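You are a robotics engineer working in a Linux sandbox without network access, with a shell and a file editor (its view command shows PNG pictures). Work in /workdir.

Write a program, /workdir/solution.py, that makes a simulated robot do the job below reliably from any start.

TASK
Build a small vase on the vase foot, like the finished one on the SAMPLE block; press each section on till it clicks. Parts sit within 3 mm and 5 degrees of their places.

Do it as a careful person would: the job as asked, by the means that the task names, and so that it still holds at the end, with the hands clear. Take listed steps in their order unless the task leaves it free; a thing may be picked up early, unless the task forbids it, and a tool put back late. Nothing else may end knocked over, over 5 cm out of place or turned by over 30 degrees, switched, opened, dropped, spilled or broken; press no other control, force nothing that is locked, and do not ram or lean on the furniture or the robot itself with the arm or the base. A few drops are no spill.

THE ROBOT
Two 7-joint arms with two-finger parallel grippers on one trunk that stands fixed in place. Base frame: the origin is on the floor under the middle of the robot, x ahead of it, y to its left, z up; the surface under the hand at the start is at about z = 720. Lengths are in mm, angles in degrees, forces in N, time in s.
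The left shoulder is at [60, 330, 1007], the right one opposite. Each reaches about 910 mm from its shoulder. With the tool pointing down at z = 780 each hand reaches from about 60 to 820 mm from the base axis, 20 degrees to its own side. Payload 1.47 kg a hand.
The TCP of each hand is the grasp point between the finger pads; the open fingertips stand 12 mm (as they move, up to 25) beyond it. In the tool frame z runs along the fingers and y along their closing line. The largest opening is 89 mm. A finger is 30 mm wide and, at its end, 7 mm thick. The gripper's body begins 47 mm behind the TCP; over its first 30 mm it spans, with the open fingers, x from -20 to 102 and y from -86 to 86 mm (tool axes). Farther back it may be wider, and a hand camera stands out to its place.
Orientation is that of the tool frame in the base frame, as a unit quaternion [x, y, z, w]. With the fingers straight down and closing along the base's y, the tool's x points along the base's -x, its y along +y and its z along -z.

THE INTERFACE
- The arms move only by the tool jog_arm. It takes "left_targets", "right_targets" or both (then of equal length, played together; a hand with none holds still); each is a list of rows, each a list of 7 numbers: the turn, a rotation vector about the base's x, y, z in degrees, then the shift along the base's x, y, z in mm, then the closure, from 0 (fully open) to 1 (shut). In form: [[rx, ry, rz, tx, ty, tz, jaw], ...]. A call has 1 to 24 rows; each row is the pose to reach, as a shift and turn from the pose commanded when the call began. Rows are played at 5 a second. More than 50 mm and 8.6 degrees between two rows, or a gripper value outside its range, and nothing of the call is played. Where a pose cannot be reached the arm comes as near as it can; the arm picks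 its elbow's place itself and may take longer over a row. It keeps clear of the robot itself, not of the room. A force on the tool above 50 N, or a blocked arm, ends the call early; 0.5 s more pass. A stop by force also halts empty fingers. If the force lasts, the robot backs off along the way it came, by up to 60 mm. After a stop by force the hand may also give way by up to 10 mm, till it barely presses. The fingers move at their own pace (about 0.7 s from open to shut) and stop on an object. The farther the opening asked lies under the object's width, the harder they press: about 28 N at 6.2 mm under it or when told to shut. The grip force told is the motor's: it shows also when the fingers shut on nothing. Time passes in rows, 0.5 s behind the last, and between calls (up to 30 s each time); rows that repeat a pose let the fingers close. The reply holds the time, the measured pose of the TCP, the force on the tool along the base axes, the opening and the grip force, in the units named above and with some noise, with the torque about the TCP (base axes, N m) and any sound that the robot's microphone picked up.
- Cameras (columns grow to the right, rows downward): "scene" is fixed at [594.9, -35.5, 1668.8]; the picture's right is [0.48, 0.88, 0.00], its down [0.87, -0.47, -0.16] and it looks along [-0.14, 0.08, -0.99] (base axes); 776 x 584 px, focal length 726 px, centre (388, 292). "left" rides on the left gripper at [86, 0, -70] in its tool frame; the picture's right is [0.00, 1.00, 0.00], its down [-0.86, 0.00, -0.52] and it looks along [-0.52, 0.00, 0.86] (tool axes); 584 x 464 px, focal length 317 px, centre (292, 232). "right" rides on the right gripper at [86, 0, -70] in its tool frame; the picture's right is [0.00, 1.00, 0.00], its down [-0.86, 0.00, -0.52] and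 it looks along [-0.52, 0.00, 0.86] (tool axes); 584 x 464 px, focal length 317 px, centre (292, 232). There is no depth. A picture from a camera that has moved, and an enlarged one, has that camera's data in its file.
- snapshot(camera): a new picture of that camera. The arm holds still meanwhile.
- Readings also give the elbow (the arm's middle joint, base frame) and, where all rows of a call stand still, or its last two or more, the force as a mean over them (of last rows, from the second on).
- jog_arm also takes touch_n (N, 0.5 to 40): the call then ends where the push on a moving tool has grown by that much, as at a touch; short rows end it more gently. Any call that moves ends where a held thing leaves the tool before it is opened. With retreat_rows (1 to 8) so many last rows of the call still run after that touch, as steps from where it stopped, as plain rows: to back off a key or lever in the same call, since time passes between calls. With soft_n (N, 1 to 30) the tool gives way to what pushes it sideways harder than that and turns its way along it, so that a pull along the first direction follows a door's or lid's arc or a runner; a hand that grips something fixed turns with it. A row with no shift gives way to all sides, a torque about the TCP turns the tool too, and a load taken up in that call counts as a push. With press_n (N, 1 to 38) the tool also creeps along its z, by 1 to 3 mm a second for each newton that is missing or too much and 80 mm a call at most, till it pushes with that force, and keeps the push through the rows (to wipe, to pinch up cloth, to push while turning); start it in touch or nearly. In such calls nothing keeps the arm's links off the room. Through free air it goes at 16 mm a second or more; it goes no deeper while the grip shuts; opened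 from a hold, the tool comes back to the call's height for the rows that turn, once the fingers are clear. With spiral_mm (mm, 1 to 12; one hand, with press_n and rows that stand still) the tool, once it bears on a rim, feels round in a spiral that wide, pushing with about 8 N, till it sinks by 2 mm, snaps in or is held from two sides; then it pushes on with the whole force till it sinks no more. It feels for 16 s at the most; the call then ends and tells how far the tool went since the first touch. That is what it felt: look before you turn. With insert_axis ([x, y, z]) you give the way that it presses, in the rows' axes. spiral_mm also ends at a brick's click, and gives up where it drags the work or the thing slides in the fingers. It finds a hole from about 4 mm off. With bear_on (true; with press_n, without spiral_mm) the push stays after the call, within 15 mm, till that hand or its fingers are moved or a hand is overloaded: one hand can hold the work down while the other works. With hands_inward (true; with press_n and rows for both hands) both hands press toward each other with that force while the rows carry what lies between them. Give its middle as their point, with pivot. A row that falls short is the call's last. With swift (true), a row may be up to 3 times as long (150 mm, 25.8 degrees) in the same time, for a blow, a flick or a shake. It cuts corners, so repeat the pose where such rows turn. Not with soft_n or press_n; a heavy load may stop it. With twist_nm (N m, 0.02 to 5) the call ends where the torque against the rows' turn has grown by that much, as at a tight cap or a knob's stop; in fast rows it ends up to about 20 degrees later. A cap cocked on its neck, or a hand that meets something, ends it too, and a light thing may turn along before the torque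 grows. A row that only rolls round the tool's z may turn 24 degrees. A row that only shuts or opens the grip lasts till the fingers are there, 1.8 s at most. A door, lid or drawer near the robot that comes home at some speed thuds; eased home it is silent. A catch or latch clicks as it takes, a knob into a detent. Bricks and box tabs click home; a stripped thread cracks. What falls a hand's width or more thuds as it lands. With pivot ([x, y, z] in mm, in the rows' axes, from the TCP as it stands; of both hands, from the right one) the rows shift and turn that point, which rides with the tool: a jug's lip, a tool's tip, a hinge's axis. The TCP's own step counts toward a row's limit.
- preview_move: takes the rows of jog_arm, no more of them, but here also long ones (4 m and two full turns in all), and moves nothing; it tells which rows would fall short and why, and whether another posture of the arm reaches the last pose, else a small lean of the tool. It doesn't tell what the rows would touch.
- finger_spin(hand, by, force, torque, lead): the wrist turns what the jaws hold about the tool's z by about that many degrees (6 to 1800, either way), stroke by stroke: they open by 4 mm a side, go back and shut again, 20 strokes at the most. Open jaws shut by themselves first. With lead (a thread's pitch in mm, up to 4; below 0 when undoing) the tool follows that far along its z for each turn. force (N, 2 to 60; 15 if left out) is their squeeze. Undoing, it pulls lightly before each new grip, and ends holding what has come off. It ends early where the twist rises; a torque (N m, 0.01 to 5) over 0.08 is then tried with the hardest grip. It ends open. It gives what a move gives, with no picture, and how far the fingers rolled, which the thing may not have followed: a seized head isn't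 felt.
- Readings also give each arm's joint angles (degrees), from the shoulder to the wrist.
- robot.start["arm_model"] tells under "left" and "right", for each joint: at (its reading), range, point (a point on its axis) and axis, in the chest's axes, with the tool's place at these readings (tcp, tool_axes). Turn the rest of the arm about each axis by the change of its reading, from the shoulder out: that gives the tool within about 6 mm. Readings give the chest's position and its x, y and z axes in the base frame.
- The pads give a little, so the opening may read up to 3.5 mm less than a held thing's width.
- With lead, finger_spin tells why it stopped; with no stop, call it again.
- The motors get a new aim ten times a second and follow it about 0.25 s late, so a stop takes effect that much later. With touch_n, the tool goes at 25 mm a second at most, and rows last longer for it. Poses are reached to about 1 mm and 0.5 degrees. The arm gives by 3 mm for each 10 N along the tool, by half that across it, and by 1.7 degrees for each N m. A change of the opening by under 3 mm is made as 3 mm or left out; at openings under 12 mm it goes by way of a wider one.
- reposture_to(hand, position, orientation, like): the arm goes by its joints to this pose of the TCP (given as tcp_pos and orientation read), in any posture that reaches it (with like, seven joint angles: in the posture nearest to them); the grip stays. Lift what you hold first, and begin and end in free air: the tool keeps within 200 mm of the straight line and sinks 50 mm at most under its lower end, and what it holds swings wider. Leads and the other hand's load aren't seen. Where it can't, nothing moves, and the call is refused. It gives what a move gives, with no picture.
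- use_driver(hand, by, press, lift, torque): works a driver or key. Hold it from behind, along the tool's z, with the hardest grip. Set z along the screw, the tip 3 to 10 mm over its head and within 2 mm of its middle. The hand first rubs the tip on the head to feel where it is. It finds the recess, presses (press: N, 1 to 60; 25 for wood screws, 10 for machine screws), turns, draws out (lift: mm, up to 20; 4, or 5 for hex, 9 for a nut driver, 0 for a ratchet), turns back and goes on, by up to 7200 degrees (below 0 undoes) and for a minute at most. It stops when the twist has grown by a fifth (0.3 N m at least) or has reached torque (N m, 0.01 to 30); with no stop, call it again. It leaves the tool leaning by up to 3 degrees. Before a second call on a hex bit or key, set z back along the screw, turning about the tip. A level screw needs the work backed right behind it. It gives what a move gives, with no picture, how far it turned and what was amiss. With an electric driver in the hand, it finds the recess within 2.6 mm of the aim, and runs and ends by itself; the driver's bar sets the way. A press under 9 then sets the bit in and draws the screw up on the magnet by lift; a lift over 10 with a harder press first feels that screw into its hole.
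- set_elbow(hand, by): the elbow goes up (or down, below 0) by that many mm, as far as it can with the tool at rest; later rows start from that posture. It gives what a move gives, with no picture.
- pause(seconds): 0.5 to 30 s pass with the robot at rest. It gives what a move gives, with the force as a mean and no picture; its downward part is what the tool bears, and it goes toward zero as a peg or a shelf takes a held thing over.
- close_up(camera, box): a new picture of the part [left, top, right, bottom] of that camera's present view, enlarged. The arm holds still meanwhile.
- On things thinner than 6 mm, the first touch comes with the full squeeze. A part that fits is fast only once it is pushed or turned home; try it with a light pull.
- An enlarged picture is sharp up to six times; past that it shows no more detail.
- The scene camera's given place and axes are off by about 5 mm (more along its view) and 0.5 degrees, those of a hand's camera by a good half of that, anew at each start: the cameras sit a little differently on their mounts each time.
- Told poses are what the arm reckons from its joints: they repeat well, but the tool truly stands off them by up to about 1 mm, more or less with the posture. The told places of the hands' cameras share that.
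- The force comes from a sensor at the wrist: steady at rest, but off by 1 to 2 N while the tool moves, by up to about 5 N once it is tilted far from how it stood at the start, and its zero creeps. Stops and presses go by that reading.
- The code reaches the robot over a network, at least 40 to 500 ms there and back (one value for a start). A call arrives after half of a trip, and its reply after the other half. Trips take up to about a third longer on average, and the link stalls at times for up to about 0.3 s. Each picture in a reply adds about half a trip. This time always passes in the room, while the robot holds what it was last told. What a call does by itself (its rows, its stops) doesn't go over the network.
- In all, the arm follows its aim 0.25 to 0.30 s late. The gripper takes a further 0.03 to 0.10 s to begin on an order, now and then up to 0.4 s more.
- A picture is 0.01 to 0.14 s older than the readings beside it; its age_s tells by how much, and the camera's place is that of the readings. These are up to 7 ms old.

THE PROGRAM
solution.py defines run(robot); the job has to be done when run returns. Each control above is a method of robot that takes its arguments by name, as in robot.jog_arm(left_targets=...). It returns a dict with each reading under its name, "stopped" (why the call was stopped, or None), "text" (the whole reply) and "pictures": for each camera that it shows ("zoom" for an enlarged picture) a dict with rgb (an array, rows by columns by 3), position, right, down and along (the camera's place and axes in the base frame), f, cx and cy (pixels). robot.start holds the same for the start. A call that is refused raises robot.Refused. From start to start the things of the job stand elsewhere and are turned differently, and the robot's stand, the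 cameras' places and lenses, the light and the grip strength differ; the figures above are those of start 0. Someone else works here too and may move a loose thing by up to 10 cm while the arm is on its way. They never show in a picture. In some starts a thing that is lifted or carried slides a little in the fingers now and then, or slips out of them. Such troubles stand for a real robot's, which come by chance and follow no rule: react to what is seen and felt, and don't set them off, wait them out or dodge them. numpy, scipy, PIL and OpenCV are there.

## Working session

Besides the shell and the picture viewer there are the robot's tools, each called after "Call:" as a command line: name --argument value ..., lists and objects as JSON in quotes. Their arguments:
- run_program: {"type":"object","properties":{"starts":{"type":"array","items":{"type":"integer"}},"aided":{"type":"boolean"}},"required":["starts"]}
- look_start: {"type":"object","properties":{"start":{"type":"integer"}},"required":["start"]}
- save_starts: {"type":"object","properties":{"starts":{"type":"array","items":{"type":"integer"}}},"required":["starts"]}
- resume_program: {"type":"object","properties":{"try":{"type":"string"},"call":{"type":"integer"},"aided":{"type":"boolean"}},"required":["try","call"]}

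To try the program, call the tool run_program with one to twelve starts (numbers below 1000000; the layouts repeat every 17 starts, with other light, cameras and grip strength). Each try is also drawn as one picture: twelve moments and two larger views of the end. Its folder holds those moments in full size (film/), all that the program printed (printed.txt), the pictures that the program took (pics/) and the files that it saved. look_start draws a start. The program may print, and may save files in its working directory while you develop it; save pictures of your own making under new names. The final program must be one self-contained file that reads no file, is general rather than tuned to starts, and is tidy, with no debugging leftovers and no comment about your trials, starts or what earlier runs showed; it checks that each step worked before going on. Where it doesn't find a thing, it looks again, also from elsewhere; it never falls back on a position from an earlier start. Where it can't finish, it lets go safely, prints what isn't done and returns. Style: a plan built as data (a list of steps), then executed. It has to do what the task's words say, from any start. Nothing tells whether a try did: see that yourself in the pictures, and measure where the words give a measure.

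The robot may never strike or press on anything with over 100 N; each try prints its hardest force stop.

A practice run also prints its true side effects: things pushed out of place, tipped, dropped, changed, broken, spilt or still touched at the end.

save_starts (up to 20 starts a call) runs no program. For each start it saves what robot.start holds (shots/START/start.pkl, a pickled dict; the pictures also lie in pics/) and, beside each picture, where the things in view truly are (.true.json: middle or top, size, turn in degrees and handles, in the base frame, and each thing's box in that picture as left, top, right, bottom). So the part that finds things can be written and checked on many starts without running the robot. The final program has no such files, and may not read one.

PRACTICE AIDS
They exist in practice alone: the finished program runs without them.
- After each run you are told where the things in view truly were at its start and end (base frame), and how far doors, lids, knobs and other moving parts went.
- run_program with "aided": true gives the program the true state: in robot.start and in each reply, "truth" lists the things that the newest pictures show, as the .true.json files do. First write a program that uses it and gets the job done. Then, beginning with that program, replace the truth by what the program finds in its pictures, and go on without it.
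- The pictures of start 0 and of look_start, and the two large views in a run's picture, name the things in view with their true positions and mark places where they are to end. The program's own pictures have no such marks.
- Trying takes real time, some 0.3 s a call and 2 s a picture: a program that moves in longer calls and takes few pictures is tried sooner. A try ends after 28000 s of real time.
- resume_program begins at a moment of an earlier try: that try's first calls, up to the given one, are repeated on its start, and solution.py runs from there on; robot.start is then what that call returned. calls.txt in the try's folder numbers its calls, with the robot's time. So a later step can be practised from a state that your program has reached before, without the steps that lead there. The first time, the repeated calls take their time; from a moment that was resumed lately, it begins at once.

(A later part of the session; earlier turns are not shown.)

```bash
cd /workdir && sh dev/mk.sh && wc -l src/*.py dev/log.py && cat src/10_head.py src/20_shapes.py src/25_motion.py
```

```text
2029 solution.py
    64 src/10_head.py
   223 src/20_shapes.py
   228 src/25_motion.py
   294 src/30_vision.py
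   297 src/35_survey.py
   146 src/50_arm.py
   252 src/60_grips.py
   487 src/70_skills.py
    38 dev/log.py
  2029 total
"""Builds the small brass vase on its foot, section by section.

Lengths are in mm, angles in degrees, forces in N.  A hand pose is the array
(x, y, z, yaw, tilt): the camera side of the hand faces the azimuth `yaw`, the
fingers lean that way by `tilt`, and their closing line stays level.
"""
from copy import copy
from dataclasses import dataclass, field
from functools import cache, cached_property

import cv2
import numpy as np
from scipy import ndimage
from scipy.optimize import least_squares
from scipy.sparse import csr_matrix
from scipy.sparse.csgraph import dijkstra
from scipy.spatial import ConvexHull
from scipy.spatial.transform import Rotation

TABLE_Z = 720.0
UP = np.array([0.0, 0.0, 1.0])


class Trouble(Exception):
    """A step did not work out; the message says what was seen or felt."""


def unit(v):
    return v / np.maximum(np.linalg.norm(v, axis=-1, keepdims=True), 1e-9)


def wrap(angle):
    return (angle + 180.0) % 360.0 - 180.0


def heading(yaw):
    """Level unit vector(s) at an azimuth."""
    a = np.radians(yaw)
    return np.stack([np.cos(a), np.sin(a), np.zeros_like(a)], -1)


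def azimuth(v):
    return np.degrees(np.arctan2(v[..., 1], v[..., 0]))


def angle_between(a, b):
    return np.degrees(np.arccos(np.clip(np.sum(a * b, -1), -1.0, 1.0)))


def apart(one, other):
    """The level distance between two points."""
    return np.linalg.norm(one[..., :2] - other[..., :2], axis=-1)


def disc(radius):
    return cv2.getStructuringElement(cv2.MORPH_ELLIPSE, (2 * round(radius) + 1,) * 2)


def frame_about(axis):
    """A right-handed frame with that axis as its third column."""
    first = unit(np.cross(axis, UP if abs(axis[2]) < 0.9 else [0.0, 1.0, 0.0]))
    return np.stack([first, np.cross(axis, first), axis], 1)


# ---------------------------------------------------------------------------
# The parts, as solids of revolution
# ---------------------------------------------------------------------------

SPIGOT_LENGTH, JOINT_GAP = 8.0, 0.15
FLUTED, TRIM, SMOOTH, FAINT, PLAIN, SHARP = -1.0, -0.5, 0.0, 0.4, 1.0, 2.0


class Shape:
    """A turned part.

    `outer` runs up its outside and `inner` down its inside, as rows of (radius, height, look), where
    the look tells how clearly that circle shows in a picture.  A part does not rest on its trim.
    """

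    def __init__(self, name, outer, inner):
        self.name = name
        rows = np.array([*outer, *inner], float)
        self.outline, self.looks = rows[:, :2], rows[:, 2]
        self.outer = self.outline[:len(outer)]
        self.outer_rows, self.inner_rows = rows[:len(outer)], rows[len(outer):]
        self.radius, self.height = self.outer.max(0)
        self.seat, self.spigot = self.height - SPIGOT_LENGTH, self.outer[-2, 0]
        sides = np.roll(self.outline, -1, 0) - self.outline
        self.normals = unit(np.stack([sides[:, 1], -sides[:, 0]], 1))
        solid = np.zeros((int(self.height * 10) + 21, int(self.radius * 10) + 21), np.uint8)
        cv2.fillPoly(solid, [np.round(self.outline * 10 + [0, 10]).astype(np.int32)], 1)
        self.solid = cv2.erode(solid, np.ones((5, 5), np.uint8)).astype(bool)

    @cached_property
    def bearing_outline(self):
        """The section through what it can rest on, as rows of (across, along) from its centre of weight."""
        rows, columns = np.nonzero(self.solid)
        outside = self.outer[self.outer_rows[:, 2] != TRIM]
        return np.concatenate([outside, outside * [-1, 1]]) - [0.0, np.average(rows / 10 - 1, weights=columns)]

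    @cached_property
    def rests(self):
        """The ways it can rest on a table, upright first: (elevation of its axis, height of its middle)."""
        hull = self.bearing_outline[ConvexHull(self.bearing_outline).vertices]
        middle, rests = (hull.min(0) + hull.max(0)) / 2, []
        for low, high in zip(hull, np.roll(hull, -1, 0)):
            side = unit(high - low)
            normal = np.array([side[1], -side[0]])
            if normal[0] > -0.01 and low @ side < 0.5 and high @ side > -0.5:
                rests.append((np.degrees(np.arcsin(-normal[1])), (low - middle) @ normal))
        return sorted(rests, reverse=True)

    def poise(self, elevation):
        """How high its centre of weight stands when it touches the table with its axis at that elevation."""
        return (self.bearing_outline @ -heading(elevation)[:2]).max()

    def settles_to(self, elevation):
        """The rest into which it tips from that elevation."""
        way = np.sign(self.poise(elevation - 1) - self.poise(elevation + 1))
        return min(self.rests, key=lambda rest: abs(rest[0] - elevation) + 360 * ((rest[0] - elevation) * way < -1))

    def hides(self, points, eye):
        """Which points the part hides from the eye; all are in the part's frame."""
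        toward, extent = unit(eye - points), np.hypot(self.radius, self.height / 2)
        first = np.maximum(np.sum((UP * self.height / 2 - points) * toward, 1, keepdims=True) - extent, 0.6)
        steps = np.linspace(0, 2 * extent, min(int(3 * extent), 200), dtype=np.float32)[:, None]
        rays = (points + toward * first)[:, None].astype(np.float32) + toward[:, None].astype(np.float32) * steps
        rows = np.clip(rays[..., 2] * 10 + 10.5, 0, self.solid.shape[0] - 1).astype(int)
        columns = np.clip(np.hypot(rays[..., 0], rays[..., 1]) * 10 + 0.5, 0, self.solid.shape[1] - 1).astype(int)
        return self.solid[rows, columns].any(1)

    def edges(self, eye, spacing):
        """The creases and contours seen from the eye, in the part's frame: (points, tangents, weights)."""
        reach, bearing = np.hypot(eye[0], eye[1]), np.arctan2(eye[1], eye[0])
        rows = []
        for k, (r, z) in enumerate(self.outline):
            if r > 0 and self.looks[k] != FLUTED:
                turn = np.linspace(0, 2 * np.pi, int(2 * np.pi * r / spacing) + 1)[:-1]
                below, above = (n[0] * (reach * np.cos(turn - bearing) - r) + n[1] * (eye[2] - z) > 0
                                for n in (self.normals[k - 1], self.normals[k]))
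                contour = (below != above) & (k < len(self.outer))
                weight = np.maximum(self.looks[k] * (below | above), PLAIN * contour)
                rows.append(np.broadcast_arrays(turn, r, z, 0.0, 1.0, 0.0, weight))
        for k, (low, high) in enumerate(zip(self.outer, self.outer[1:])):
            n = self.normals[k]
            excess = low[0] * n[0] - n[1] * (eye[2] - low[1])
            if abs(excess) < abs(n[0] * reach) and self.looks[k + 1] != FLUTED:
                count = max(round(np.linalg.norm(high - low) / spacing), 1)
                share = (np.arange(count) + 0.5) / count
                r, z = (low + (high - low) * share[:, None]).T
                for turn in bearing + np.arccos(excess / (n[0] * reach)) * np.array([-1, 1]):
                    rows.append(np.broadcast_arrays(turn, r, z, -n[1], 0.0, n[0], PLAIN))
        turn, r, z, outward, around, upward, weights = np.concatenate(rows, 1)
        c, s = np.cos(turn), np.sin(turn)
        points = np.stack([r * c, r * s, z], 1)
        tangents = np.stack([outward * c - around * s, outward * s + around * c, upward], 1)
        seen = weights > 0
        seen[seen] = ~self.hides(points[seen], eye)
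        return points[seen], tangents[seen], weights[seen]


def section(name, body, spigot, inside):
    """A part whose body ends in a flat seat and a chamfered spigot of that radius."""
    seat = body[-1][1]
    top = seat + SPIGOT_LENGTH
    return Shape(name, body + [(spigot, seat, FAINT), (spigot, top - 1.25, FAINT), (spigot - 0.8, top, PLAIN)],
                 [(inside[0][0], top, SHARP)] + inside)


FOOT = section("vase foot",
               [(28.4, 0, PLAIN), (28.8, 5.2, FAINT), (27.1, 7.1, FAINT), (24.3, 10.4, SMOOTH), (18.6, 25.8, PLAIN)],
               15.85, [(13.74, 24.2, FAINT), (0, 24.2, SMOOTH), (0, 0, SMOOTH)])
CUP = section("lower belly cup",
              [(18.55, 0, PLAIN), (18.9, 5.9, SMOOTH), (22.2, 11, SMOOTH), (27.75, 23.05, PLAIN)],
              25.0, [(22.95, 16.8, PLAIN), (16.1, 8.6, PLAIN), (16.1, 0, PLAIN)])
BELLY = section("belly ring",
                [(27.75, 0, PLAIN), (29.35, 8.3, SMOOTH), (29.4, 15.7, SMOOTH), (28.85, 23.7, PLAIN)],
                23.65, [(21.6, 14, SMOOTH), (25.35, 8.7, SMOOTH), (25.35, 0, PLAIN)])
SHOULDER = section("shoulder ring",
                   [(28.75, 0, PLAIN), (25.4, 10.4, SMOOTH), (20.55, 23.85, PLAIN)],
                   14.97, [(12.92, 22, PLAIN), (24.2, 8.7, FAINT), (24.2, 0, PLAIN)])
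CONE = section("neck cone",
               [(20.5, 0, PLAIN), (15.5, 16, SMOOTH), (11.87, 32.6, PLAIN)],
               7.57, [(5.5, 18.5, SMOOTH), (15.3, 8.7, FAINT), (15.3, 0, PLAIN)])
COLLAR = section("neck collar",
                 [(11.93, 0, PLAIN), (10.1, 13.2, SMOOTH), (11.5, 14.1, TRIM), (11.65, 15.9, TRIM),
                  (11.13, 16.8, TRIM), (9.83, 17.55, PLAIN)],
                 7.24, [(5.1, 11.3, SMOOTH), (7.85, 8.7, FAINT), (7.85, 0, PLAIN)])
BEAD = section("neck bead",
               [(9.75, 0, PLAIN), (10.3, 1.4, TRIM), (11.75, 4.7, TRIM), (12.6, 8.7, SMOOTH),
                (11.7, 13.7, SMOOTH), (10.3, 16.5, SMOOTH), (9.55, 17.75, PLAIN)],
               6.8, [(4.75, 12, SMOOTH), (7.55, 8.7, FAINT), (7.55, 0, PLAIN)])
THROAT = section("throat tube",
                 [(9.1, 0, PLAIN), (10.35, 1.1, TRIM), (10.6, 2.05, TRIM), (10.2, 2.7, TRIM),
                  (8.8, 3.4, FAINT), (9.27, 13, SMOOTH), (10.8, 22.65, PLAIN)],
                 8.15, [(6.25, 9.5, SMOOTH), (7.1, 8.7, SMOOTH), (7.1, 0, PLAIN)])
MOUTH = Shape("fluted mouth",
              [(10.76, 0, PLAIN), (12.25, 8, SMOOTH), (14.8, 16, SMOOTH), (19, 22, FLUTED), (25, 27, FLUTED)],
              [(19, 23, FLUTED), (14.2, 16.5, FLUTED), (11.86, 11.45, SHARP), (8.45, 8.8, SHARP), (8.7, 0, PLAIN)])
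SECTIONS = [FOOT, CUP, BELLY, SHOULDER, CONE, COLLAR, BEAD, THROAT, MOUTH]
LEVELS = np.cumsum([0.0] + [shape.seat + JOINT_GAP for shape in SECTIONS[:-1]])


@cache
def vase(count):
    """The shape of the first sections, pressed together."""
    top = count - 1
    outer = [SECTIONS[k].outer_rows[:None if k == top else -3] + [0, LEVELS[k], 0] for k in range(count)]
    inner = [SECTIONS[k].inner_rows[:-1 if k else None] * [1, 1, k == top] + [0, LEVELS[k], 0] for k in range(count)]
    return Shape("vase", np.concatenate(outer), np.concatenate(inner[::-1]))


@dataclass
class Part:
    """A shape somewhere: `base` is the middle of its underside and `axis` points to its top."""
    shape: Shape
    base: np.ndarray
    axis: np.ndarray = field(default_factory=UP.copy)

    @property
    def frame(self):
        return frame_about(self.axis)

    @property
    def middle(self):
        return self.at(self.shape.height / 2)

    @property
    def top(self):
        return self.at(self.shape.height)

    @property
    def lean(self):
        return float(angle_between(self.axis, UP))

    def at(self, height):
        return self.base + self.axis * height

    def moved(self, shift, turn=(0.0, 0.0, 0.0)):
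        """The part shifted, and turned about its middle by a rotation vector."""
        axis = Rotation.from_rotvec(turn, degrees=True).apply(self.axis)
        return Part(self.shape, self.middle + shift - axis * self.shape.height / 2, axis)

    def skin(self):
        """Points all over the outside."""
        r, z = self.shape.outer.T[..., None, None]
        return (self.base + (r * heading(np.arange(0.0, 360, 15)) + z * UP) @ self.frame.T).reshape(-1, 3)

    def seen_from(self, position, axes):
        """The part in the frame of a tool; `carried_to` is the way back."""
        return Part(self.shape, (self.base - position) @ axes, self.axis @ axes)

    def carried_to(self, position, axes):
        return Part(self.shape, position + axes @ self.base, axes @ self.axis)

    def column(self, margin=0.0):
        """The upright cylinder around it: (x, y, radius, top)."""
        skin = self.skin()
        return [*self.middle[:2], np.linalg.norm((skin - self.middle)[:, :2], axis=1).max() + margin, skin[:, 2].max()]

    def hides(self, points, eye):
        return self.shape.hides((points - self.base) @ self.frame, (eye - self.base) @ self.frame)


def head_of(part):
    """The uppermost section of a part, which may be a stack of them."""
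    count = next((k for k in range(1, len(SECTIONS) + 1) if part.shape is vase(k)), 0)
    return Part(SECTIONS[count - 1], part.at(LEVELS[count - 1]), part.axis) if count else part


def resting(shape, place, rest, direction=0.0):
    """A part on the table with its middle over `place` and, unless upright, its top toward that azimuth."""
    elevation, height = rest
    axis = heading(direction) * np.cos(np.radians(elevation)) + UP * np.sin(np.radians(elevation))
    return Part(shape, np.array([*place[:2], TABLE_Z + height]) - axis * shape.height / 2, axis)


def is_upright(part):
    return part.lean < 10


def is_resting(part):
    """Whether a part lies on the table as it does when left alone, and not on or against something."""
    return any(abs(90 - part.lean - elevation) < 6 and abs(part.middle[2] - TABLE_Z - height) < 2
               for elevation, height in part.shape.rests)


# ---------------------------------------------------------------------------
# Reach, clearance and routes
# ---------------------------------------------------------------------------

SIDES = {"left": 1.0, "right": -1.0}
MAX_OPENING = 88.9
PAD_HALF_WIDTH = 16.0
UPPER_ARM, FOREARM, FOREARM_CRANK = 297.7, 351.2, np.radians(12.75)
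WRIST_OFFSET, TOOL_LENGTH = 76.0, 246.8
CLUTTER_TOP, TRAVEL_HEIGHT = TABLE_Z + 32.0, 52.0
MAP_CORNER, MAP_CELL, MAP_CELLS = np.array([-200.0, -900.0]), 3.0, (500, 600)


def shoulder_of(side):
    return np.array([60.0, 330.0 * SIDES[side], 1007.0])


def parking_pose(side):
    return np.array([120.0, 640.0 * SIDES[side], 1100.0, 79.0 * SIDES[side], 0.0])


def tool_axes(poses):
    """The tool's x, y and z as the columns of one matrix per pose."""
    out = heading(poses[..., 3])
    tilt = np.radians(poses[..., 4])[..., None]
    x = out * np.cos(tilt) + UP * np.sin(tilt)
    z = out * np.sin(tilt) - UP * np.cos(tilt)
    return np.stack([x, np.cross(z, x), z], -1)


def shifted(poses, by):
    out = np.array(poses, float)
    out[..., :3] += by
    return out


def finger_tip(opening):
    """How far the fingertips stand beyond the TCP; the linkage swings them out as they close."""
    return np.sqrt(55.0 ** 2 - (opening / 2 - 9.0) ** 2) - 29.74


def posture(side, poses):
    """The elbow-up posture at each pose: (strain, points along the links).

    The strain is 0 for an easy pose and passes 1 where a joint nears a limit, the wrist would flip or the
    hand would meet the robot.
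    """
    shoulder, axes = shoulder_of(side), tool_axes(poses)
    x, z = axes[..., 0], axes[..., 2]
    back = poses[:, :3] - TOOL_LENGTH * z
    outward = heading(azimuth(poses[:, :3] - shoulder))
    offset = unit(np.cross(z, np.cross(UP, outward)))
    for _ in range(6):
        wrist = back - WRIST_OFFSET * offset
        span = np.linalg.norm(wrist - shoulder, axis=1, keepdims=True)
        line = (wrist - shoulder) / span
        normal = unit(np.cross(UP, line))
        along = np.clip((UPPER_ARM ** 2 - FOREARM ** 2 + span ** 2) / (2 * span), -UPPER_ARM, UPPER_ARM)
        elbow = shoulder + line * along + np.cross(line, normal) * np.sqrt(UPPER_ARM ** 2 - along ** 2)
        bone = unit(wrist - elbow)
        forearm = bone * np.cos(FOREARM_CRANK) + np.cross(normal, bone) * np.sin(FOREARM_CRANK)
        offset = unit(forearm - z * np.sum(forearm * z, 1, keepdims=True))
    bend = angle_between(forearm, z)
    twist = angle_between(unit(np.cross(forearm, z)), normal)
    turn = poses[:, 3] - azimuth(outward)
    roll = np.degrees(np.arctan2(np.sum(np.cross(x, offset) * z, 1), np.sum(x * offset, 1)))
    roll = turn + wrap(roll - turn)
    beside = apart(wrist, shoulder)
    from_other = apart(np.stack([back, poses[:, :3]]), shoulder * [1, -1, 1]).min(0)
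    strain = np.max([(span[:, 0] - 590) / 50, (260 - beside) / 90, (35 - bend) / 23, (bend - 120) / 30,
                     (twist - 55) / 85, (np.abs(roll) - 80) / 125, (290 - from_other) / 80, (110 - back[:, 0]) / 70,
                     np.zeros(len(poses))], 0)
    steps = np.linspace(0, 1, 8)[None, :, None]
    links = np.concatenate([back[:, None] + (wrist - back)[:, None] * steps[:, 3::3],
                            wrist[:, None] + (elbow - wrist)[:, None] * steps], 1)
    return strain, links


def hand_spheres(opening):
    """Rows of (x, y, z, radius) in the tool frame that enclose the hand, with room to spare."""
    tip, half = finger_tip(opening), opening / 2
    knuckle = np.interp(opening, [0, 27, 58, 89], [52, 65, 77, 86])
    knuckle_z = np.interp(opening, [0, 27, 58, 89], [-39, -44, -53, -66])
    rows = []
    for s in (-1, 1):
        rows += [(x, s * (half + 3.5), tip - z, 4.5) for x in (-12.5, -6, 0, 6, 12.5) for z in (4, 12, 22, 33)]
        rows += [(x, s * (half + 9), tip - z, 6) for x in (-5, 5) for z in (14, 24, 34)]
        rows += [(0, s * (half + 10), tip - 44, 17), (0, s * (knuckle - 8), knuckle_z, 17),
                 (0, s * (half + knuckle) / 2, (tip - 44 + knuckle_z) / 2, 17)]
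    rows += [(x, y, -60, 20) for x in (-8, 18) for y in (-38, -13, 13, 38)]
    rows += [(x, y, z, 32) for x in (-7, 11) for y in (-26, 0, 26) for z in (-90, -125)]
    rows += [(-43, y, z, 22) for y in (-7, 7) for z in (-92, -108)]
    rows += [(93, 0, -81, 26), (70, 0, -98, 14), (52, 0, -110, 14)]
    rows += [(0, 0, z, 56) for z in (-165, -205, -250)]
    return np.array(rows, float)


def map_cells(points):
    cells = np.clip(np.round((points[..., :2] - MAP_CORNER) / MAP_CELL), 0, np.array(MAP_CELLS) - 1).astype(int)
    return cells[..., 0], cells[..., 1]


@dataclass
class Obstacles:
    """What a hand has to mind."""
    columns: np.ndarray    # upright cylinders, as rows of (x, y, radius, top)
    clutter: np.ndarray    # per cell of the table, the distance to low clutter
    places: np.ndarray     # where sections have stood, which is surely on the table
    snags: list            # hand poses at which a grip has failed

    @cached_property
    def hazard(self):
        """Per cell: whether a part falling there might land on something, or miss the table."""
        safe = np.zeros(MAP_CELLS, np.uint8)
        cv2.fillConvexPoly(safe, cv2.convexHull(np.stack(map_cells(self.places)[::-1], 1).astype(np.int32)), 1)
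        safe = cv2.dilate(safe, disc(15 / MAP_CELL))
        for column in self.columns:
            cv2.circle(safe, [int(k) for k in map_cells(column)[::-1]], round((column[2] + 25) / MAP_CELL), 0, -1)
        return (safe == 0) | (self.clutter < 25)

    def check(self, side, poses, spheres):
        """Per pose of a hand made of these spheres: (strain, least gap to anything, height over the table).

        The clutter is known less surely than the columns, so it narrows a gap but never quite shuts it.
        """
        strain, links = posture(side, poses)
        centres = poses[:, None, :3] + np.einsum("nij,kj->nki", tool_axes(poses), spheres[:, :3])
        centres = np.concatenate([centres, links], 1)
        radii = np.concatenate([spheres[:, 3], np.full(links.shape[1], 70.0)])

        def gap_to(aside, top):
            above = centres[..., 2] - top
            apart = np.where((aside > 0) & (above > 0), np.hypot(aside, above), np.maximum(aside, above))
            return (apart - radii).min(1)

        gap = 5 * np.logaddexp(0, np.clip(gap_to(self.clutter[map_cells(centres)], CLUTTER_TOP), -20, 60) / 5) - 3
        for x, y, radius, top in self.columns:
            gap = np.minimum(gap, gap_to(np.hypot(centres[..., 0] - x, centres[..., 1] - y) - radius, top))
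        return strain, gap, (centres[..., 2] - radii).min(1) - TABLE_Z

    def cost(self, side, poses, spheres):
        """How awkward each pose is; infinite where it is out of reach or uses up all the room to spare."""
        strain, gap, height = self.check(side, poses, spheres)
        cost = 3 * strain ** 2 + strain + (np.clip(25 - gap, 0, 25) / 12) ** 2 + np.interp(gap, [-4.5, 0, 3], [20, 5, 0])
        return np.where((strain < 1) & (gap > -4.5) & (height > -2), cost, np.inf)

    def cost_with_lift(self, side, poses, spheres, lift):
        """The cost of each pose or of the one `lift` above it, whichever is higher."""
        return self.cost(side, np.vstack([poses, shifted(poses, UP * lift)]), spheres).reshape(2, -1).max(0)


def between(start, goal, step, turn):
    """Poses from after `start` to `goal`, no more than `step` and `turn` apart."""
    change = goal - start
    count = max(np.linalg.norm(change[:3]) / step, np.linalg.norm(change[3:]) / turn, 1)
    return start + change * np.linspace(0, 1, int(np.ceil(count)) + 1)[1:, None]


def way_points(side, start, goal, count, rng):
    """Poses scattered about the arc around the shoulder from start to goal, and above and behind both ends."""
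    shoulder, ends = shoulder_of(side), np.array([start, goal])
    bearings = azimuth(ends[:, :3] - shoulder)
    polar = np.column_stack([apart(ends, shoulder), bearings, ends[:, 2], ends[:, 3] - bearings, ends[:, 4]])
    share = np.clip(rng.uniform(-0.25, 1.25, (count, 1)), 0, 1)
    share = np.where(rng.random((count, 1)) < 0.3, rng.random((count, 5)), share)
    points = polar[0] + share * (polar[1] - polar[0])
    points += rng.random((count, 1)) ** 2 * rng.normal([-50, 0, 0, 0, 0], [120, 12, 0, 50, 20], (count, 5))
    kind = rng.integers(3, size=count)
    points[:, 2] = np.where(kind, ends[:, 2].min(), points[:, 2]) + rng.exponential(np.array([25, 20, 120])[kind])
    points = np.minimum(points, [polar[:, 0].max() + 60, np.inf, 1100, np.inf, np.inf])
    places = shoulder[:2] + points[:, :1] * heading(points[:, 1])[:, :2]
    near_ends = [shifted(end, way * length) for end in ends for way in (UP, -tool_axes(end)[:, 2])
                 for length in (15, 30, 60, 100, 160, 230)]
    return np.vstack([near_ends, np.column_stack([places, points[:, 2], points[:, 3] + points[:, 1], points[:, 4]])])


def cheapest_chain(nodes, neighbours, leg_cost, leg_is_clear):
    """The nodes along the cheapest clear way from the first to the last, going from neighbour to neighbour, or None."""
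    distances = np.linalg.norm(nodes[:, None] - nodes, axis=2)
    near = (distances > 0) & (distances <= np.sort(distances, 1)[:, [min(neighbours, len(nodes) - 1)]])
    a, b = np.nonzero(near | near.T)
    graph, checked = csr_matrix((leg_cost(nodes[a], nodes[b]), (a, b)), near.shape), set()
    while True:
        previous, chain = dijkstra(graph, indices=0, return_predecessors=True)[1], [len(nodes) - 1]
        while chain[0] > 0:
            chain.insert(0, previous[chain[0]])
        legs = set(zip(chain, chain[1:])) - checked
        if chain[0] < 0 or not legs:
            return None if chain[0] < 0 else nodes[chain]
        checked |= legs
        for a, b in legs:
            if not leg_is_clear(nodes[a], nodes[b]):
                graph[a, b] = graph[b, a] = np.inf


def find_route(side, start, goal, spheres, obstacles, laden, rng):
    """A chain of straight moves from start to goal that is in reach and clear, or None.

    A laden hand keeps low and over the bare table where it can.
    """
    ends = np.array([start, goal])
    end_strain, end_gap, end_height = obstacles.check(side, ends, spheres)

    def clear(poses):
        strain, gap, height = obstacles.check(side, poses, spheres)
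        from_ends = np.linalg.norm(poses[:, None] - ends, axis=2)
        return ((strain <= max(1.0, end_strain.max() + 0.05))
                & (gap >= np.minimum(15.0, (end_gap - 1.5 + 0.1 * np.maximum(from_ends - 30, 0)).min(1)))
                & (height >= np.minimum(TRAVEL_HEIGHT - 4, (end_height - 2.5 + 0.25 * from_ends).min(1))))

    def leg_is_clear(one, other):
        return clear(between(one, other, 10, 4)).all()

    def leg_cost(one, other):
        passed = np.linspace(one, other, 9)
        risk = np.maximum(passed[..., 2] - ends[:, 2].min(), 0) / 60 + 4 * obstacles.hazard[map_cells(passed)]
        return 10 + np.linalg.norm(other - one, axis=1) + laden * apart(one, other) * risk.mean(0)

    if not (laden and apart(start, goal) > 120) and leg_is_clear(start, goal):
        return goal[None]
    for count in (300, 1000):
        nodes = way_points(side, start, goal, 2 * count, rng)
        chain = cheapest_chain(np.vstack([start, nodes[clear(nodes)][:count], goal]), 16, leg_cost, leg_is_clear)
        if chain is not None:
            return cheapest_chain(chain, len(chain), leg_cost, leg_is_clear)[1:]
    return None
```

```bash
cd /workdir && cat src/30_vision.py
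```

```text
# ---------------------------------------------------------------------------
# Finding parts in pictures by their edges
# ---------------------------------------------------------------------------

class View:
    """A picture, the camera's place (`eye`) and axes, and a point at the distance that matters."""

    def __init__(self, picture, eye, axes, focus):
        self.rgb = np.asarray(picture["rgb"], np.float32)
        self.f, self.centre = picture["f"], np.array([picture["cx"], picture["cy"]]) - 0.5
        self.size = np.array(self.rgb.shape[1::-1])
        self.eye, self.axes = eye, axes
        self.scale = self.f / ((focus - eye) @ axes[:, 2])
        self.screens, self.accounted_for = [], []
        self.fields = {}

    def without(self, parts):
        """The view with the edges of these parts taken out."""
        view = copy(self)
        view.accounted_for, view.fields = parts, {}
        return view

    def remounted(self, mount):
        """The view with its camera shifted and turned by `mount`, in the camera's own axes."""
        view = copy(self)
        view.eye = self.eye + self.axes @ mount[:3]
        view.axes = self.axes @ Rotation.from_rotvec(mount[3:], degrees=True).as_matrix()
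        return view

    def project(self, points):
        seen = (points - self.eye) @ self.axes
        return self.centre + self.f * seen[..., :2] / seen[..., 2:]

    def cast(self, pixels, through, normal=UP):
        """Where the rays of pixels meet a plane."""
        rays = (pixels - self.centre) / self.f @ self.axes[:, :2].T + self.axes[:, 2]
        return self.eye + rays * ((through - self.eye) @ normal / (rays @ normal))[..., None]

    def levelled(self, part, height):
        """The part, moved along the line of sight until its middle is at that height."""
        return part.moved(self.cast(self.project(part.middle), height * UP) - part.middle)

    def shrunk(self, shrink):
        return cv2.resize(self.rgb, None, fx=shrink, fy=shrink, interpolation=cv2.INTER_AREA)

    def edge_field(self, shrink):
        """Per pixel of the shrunk picture: how clear an edge is there, as a vector at twice its normal's angle."""
        if shrink not in self.fields:
            red, green, blue = cv2.split(np.log(self.shrunk(shrink) + 0.5 * self.rgb.mean()))
            image = cv2.GaussianBlur(cv2.merge([(red + green + blue) / 3, red + green - 2 * blue]), (0, 0), 1.1)
            gx, gy = cv2.Sobel(image, -1, 1, 0) / 8, cv2.Sobel(image, -1, 0, 1) / 8
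            doubled = np.stack([(gx * gx - gy * gy).sum(2), 2 * (gx * gy).sum(2)], 2)
            doubled /= cv2.dilate((gx * gx + gy * gy).sum(2), np.ones((5, 5), np.uint8))[..., None] + 0.02 ** 2
            doubled -= 0.7 * cv2.GaussianBlur(doubled, (0, 0), 4.0)
            for part in self.accounted_for:
                points, normals, _ = self.edges_of(part, 0.5)
                known = np.zeros_like(doubled)
                columns, rows = ((self.project(points) + 0.5) * shrink).astype(int).T
                known[rows, columns] = doubled_angle(normals)
                known = unit(cv2.blur(known, (5, 5)))
                doubled -= known * np.maximum(np.sum(known * doubled, 2, keepdims=True), 0)
            self.fields[shrink] = doubled
        return self.fields[shrink]

    @cached_property
    def tints(self):
        """How much redder and how much yellower than the table around it each pixel is."""
        red, green, blue = cv2.split(np.log(cv2.GaussianBlur(self.rgb, (0, 0), 1.0) + 12))
        tints = []
        for tint in (red - green, green - blue):
            coarse = cv2.resize(tint, None, fx=0.2 / self.scale, fy=0.2 / self.scale, interpolation=cv2.INTER_AREA)
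            table = ndimage.median_filter(coarse, footprint=np.tile([[1, 0], [0, 0]], (20, 20)), mode="reflect")
            tints.append(tint - cv2.resize(table, tuple(self.size.tolist())))
        return tints

    @cached_property
    def brass(self):
        red, yellow = self.tints
        return (yellow > 0.16) & (red < 0.45 * yellow + 0.01)

    @cached_property
    def wood(self):
        red, yellow = self.tints
        return (red > 0.13) & (red > 0.6 * yellow)

    @cached_property
    def brass_field(self):
        """1 on brass, 0 off it, and in between on glare next to it."""
        glare = (self.rgb[..., :2].min(2) > 235) & (ndimage.maximum_filter(self.brass, round(16 * self.scale)) > 0)
        return np.maximum(self.brass, 0.7 * glare).astype(np.float32)

    def edges_of(self, part, spacing=0.8):
        """The part's edges that show in this view: (points, normals in the picture, weights)."""
        frame = part.frame
        points, tangents, weights = part.shape.edges((self.eye - part.base) @ frame, spacing)
        points, tangents = part.base + points @ frame.T, tangents @ frame.T
        along = self.project(points + 0.01 * tangents) - self.project(points)
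        weights = weights * np.minimum(np.linalg.norm(along, axis=1) / (0.01 * self.scale), 1)
        seen = (np.abs(self.project(points) - self.size / 2) < self.size / 2 - 3).all(1)
        for screen in self.screens:
            seen[seen] = ~screen.hides(points[seen], self.eye)
        return points[seen], (unit(along) @ [[0, -1], [1, 0]])[seen], weights[seen]

    def edge_strength(self, pixels, normals, shrink):
        at = (pixels[..., ::-1] + 0.5) * shrink - 0.5
        field_, doubled = self.edge_field(shrink), doubled_angle(normals)
        return sum(ndimage.map_coordinates(field_[..., k], np.moveaxis(at, -1, 0), order=1) * doubled[..., k]
                   for k in range(2))

    def shrink_to(self, pixels_per_mm):
        return min(1.0, pixels_per_mm / self.scale)


def doubled_angle(normals):
    x, y = normals[..., 0], normals[..., 1]
    return np.stack([x * x - y * y, 2 * x * y], -1)


def covered(view, part, to_canvas=np.asarray, size=None):
    """The mask of a part's outline in a view, or on a canvas of that size."""
    rings = np.round(to_canvas(view.project(part.skin()))).astype(np.int32).reshape(len(part.shape.outer), -1, 2)
    mask = np.zeros((view.size if size is None else size)[::-1], np.uint8)
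    for pair in zip(rings, rings[1:]):
        cv2.fillConvexPoly(mask, cv2.convexHull(np.concatenate(pair)), 1)
    return mask


def silhouette(view, part, to_canvas, size, rim):
    """Weights that sum brass on a part's outside against brass in a band of width `rim` around it."""
    inside = covered(view, part, to_canvas, size)
    distance = cv2.distanceTransform(1 - inside, cv2.DIST_L2, 3)
    around = (distance > 1) & (distance <= rim)
    if part.shape.outer_rows[-1, 2] != FLUTED:
        cv2.fillConvexPoly(inside, np.round(to_canvas(view.project(part.skin()[-24:]))).astype(np.int32), 0)
    return inside / max(inside.sum(), 1) - around / max(around.sum(), 1)


def match(view, part, reach, alone=True, normal=UP, pixels_per_mm=2.5):
    """Slides a part over the picture, in a plane and by up to `reach`: (score, the part where it fits best).

    Edges count, and for a part that is `alone` also its patch of brass.
    """
    shrink = view.shrink_to(pixels_per_mm)
    points, normals, weights = view.edges_of(part, 2.5 / pixels_per_mm)
    if weights.sum() < 10:
        return 0.0, part
    rim, room = (int(length * view.scale * shrink) + 1 for length in (3.0, reach))
    outline = (view.project(part.skin()) + 0.5) * shrink - 0.5
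    corner = np.floor(outline.min(0)) - rim
    size = (np.ceil(outline.max(0)) + rim + 1 - corner).astype(int)

    def to_canvas(pixels):
        return (pixels + 0.5) * shrink - 0.5 - corner

    def scores(image, pattern):
        window = cv2.warpAffine(image, np.hstack([np.eye(2), (room - corner)[:, None]]),
                                tuple((size + 2 * room).tolist()), flags=cv2.INTER_NEAREST)
        return cv2.matchTemplate(window, pattern.astype(np.float32), cv2.TM_CCORR)

    pattern = np.zeros((*size[::-1], 2))
    cells = np.round(to_canvas(view.project(points))).astype(int)
    np.add.at(pattern, (cells[:, 1], cells[:, 0]), doubled_angle(normals) * weights[:, None] / weights.sum())
    score = scores(view.edge_field(shrink), pattern)
    if alone:
        brass = cv2.resize(view.brass_field, None, fx=shrink, fy=shrink, interpolation=cv2.INTER_AREA)
        score += 0.4 * scores(brass, silhouette(view, part, to_canvas, size, rim))
    _, score, _, best = cv2.minMaxLoc(score)
    place = view.cast(view.project(part.middle) + (np.array(best) - room) / shrink, part.middle, normal)
    return score, part.moved(place - part.middle)


def snap_edges(view, part, reach):
    """Pairs a part's edge points with the picture's edges nearby: (points, normals, pixels, weights in 1/mm)."""
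    points, normals, weights = view.edges_of(part)
    pixels, shrink = view.project(points), view.shrink_to(min(3.0 / reach, 7.0))
    offsets = np.linspace(-1, 1, 21) * max(reach * view.scale, 1.5)
    strength = view.edge_strength(pixels[:, None] + normals[:, None] * offsets[:, None], normals[:, None], shrink)
    best = (strength * (1 - 0.3 * np.linspace(-1, 1, 21) ** 2)).argmax(1)
    peak = strength[np.arange(len(best)), best]
    around = np.maximum(strength - 0.7 * peak[:, None], 0) * (np.abs(np.arange(21) - best[:, None]) < 5)
    offset = around @ offsets / (around.sum(1) + 1e-9)
    weights = np.sqrt(weights * np.clip(peak - 0.1, 0, 1) * (best > 0) * (best < 20)) / view.scale
    return points, normals, pixels + normals * offset[:, None], weights


def clarity(view, part):
    """How well the picture bears out a part's edges, from 0 to about 0.7."""
    points, normals, weights = view.edges_of(part)
    pixels = view.project(points)[:, None] + normals[:, None] * np.array([-0.6, 0, 0.6])[:, None]
    strength = view.edge_strength(pixels, normals[:, None], view.shrink_to(5.0)).max(1)
    return strength @ weights / (weights.sum() + 5)


def refine(views, parts, slack, reaches=(1.0, 0.6, 0.4), frame=np.eye(3)):
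    """Fits one part to the edges in all views, given where it roughly shows in each.

    `slack` tells how far the first of these may be off: three shifts and three turns, along the columns of `frame`.
    """
    start, change = parts[0], np.zeros(6)

    def placed(change):
        return start.moved(frame @ (change * slack)[:3], frame @ (change * slack)[3:])

    def misses(change):
        fitted, rows = placed(change), [0.3 * change]
        for view, part, (points, normals, pixels, weights) in zip(views, parts, pairs):
            points = points - part.middle
            points = fitted.middle + points + np.cross(np.cross(part.axis, fitted.axis), points)
            rows.append(np.sum((view.project(points) - pixels) * normals, 1) * weights)
        return np.concatenate(rows)

    for reach in reaches:
        pairs = [snap_edges(view, part, reach) for view, part in zip(views, parts)]
        change = least_squares(misses, change, loss="soft_l1", f_scale=0.1, max_nfev=10).x
        parts = [placed(change)] * len(views)
    return parts[0]


def best_of(fits):
    """Of (score, part) pairs, the one that scores highest."""
    return max(fits, key=lambda fit: fit[0], default=(0.0, None))


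def free_fit(view, shape, place, reach, known):
    """(clarity, part) for a shape within `reach` of a place, in whatever attitude fits best.

    The edges of the `known` parts do not count for its clarity.
    """
    coarse, rest_of_view, starts = 32 / np.hypot(shape.radius, shape.height / 2), view.without(known), []
    guesses = [resting(shape, place, (elevation, place[2] - TABLE_Z), direction) for elevation in range(-90, 91, 15)
               for direction in np.linspace(0, 360, max(round(24 * np.cos(np.radians(elevation))), 1), endpoint=False)]
    for searched, count in ((rest_of_view, 8), (view, 14)):
        for _, part in sorted((match(searched, guess, reach, True, UP, coarse) for guess in guesses), key=lambda fit: -fit[0]):
            if len(starts) < count and all(angle_between(part.axis, other.axis) > 20 or apart(part.middle, other.middle) > 6
                                           for other in starts):
                starts.append(part)

    def polished(part):
        for step, fineness in ((6.0, 1.5 * coarse), (2.5, 2.5)):
            turned = [part.moved(0, part.frame @ [a, b, 0] * step) for a in (-1, 0, 1) for b in (-1, 0, 1)]
            part = best_of(match(view, guess, 4, False, UP, fineness) for guess in turned)[1]
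        part = refine([view], [part], np.array([2, 2, 3, 4, 4, 4.0]))
        return clarity(rest_of_view, part), part

    return best_of(map(polished, starts))


def fit_mount(views, parts, height):
    """From views of one upright part at that height, each fitted alone: (the camera's error on its mount, the part)."""
    pairs = [snap_edges(view, part, 0.4) for view, part in zip(views, parts)]
    start = np.array([0, 0, 0, 0, 0, 0, *np.median([part.base for part in parts], 0)[:2], height])

    def misses(guess):
        return np.concatenate([
            np.sum((view.remounted(guess[:6]).project(points - part.base + guess[6:]) - pixels) * normals, 1)
            * weights * np.sqrt(100 / len(weights))
            for view, part, (points, normals, pixels, weights) in zip(views, parts, pairs)]
            + [(guess - start) / [3, 3, 3, 0.35, 0.35, 0.35, 20, 20, 0.4]])

    best = least_squares(misses, start).x
    return best[:6], Part(parts[0].shape, best[6:])


class Camera:
    """A camera that stands fixed."""

    def __init__(self, robot, name):
        self.robot, self.name = robot, name
        self.lens = robot.start["pictures"][name]

    def view_of(self, picture, focus):
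        return View(picture, np.array(picture["position"], float), camera_axes(picture), focus)

    def foreseen(self, focus):
        """What the whole picture covers now, without taking one."""
        return self.view_of(self.lens, focus)

    def overview(self):
        picture = self.robot.snapshot(camera=self.name)["pictures"][self.name]
        return self.view_of(picture, self.foreseen(UP).cast(np.array([picture["cx"], picture["cy"]]), TABLE_Z * UP))

    def close_up(self, focus, span):
        """An enlarged picture, about `span` mm high around a point."""
        whole = self.foreseen(focus)
        half = whole.size * np.clip(span * whole.scale / whole.size[1], 1 / 6, 1) / 2
        middle = np.clip(whole.project(focus), half, whole.size - half)
        box = np.round([*(middle - half), *(middle + half)]).astype(int).tolist()
        return self.view_of(self.robot.close_up(camera=self.name, box=box)["pictures"]["zoom"], focus)


def camera_axes(picture):
    return np.array([picture["right"], picture["down"], picture["along"]], float).T
```

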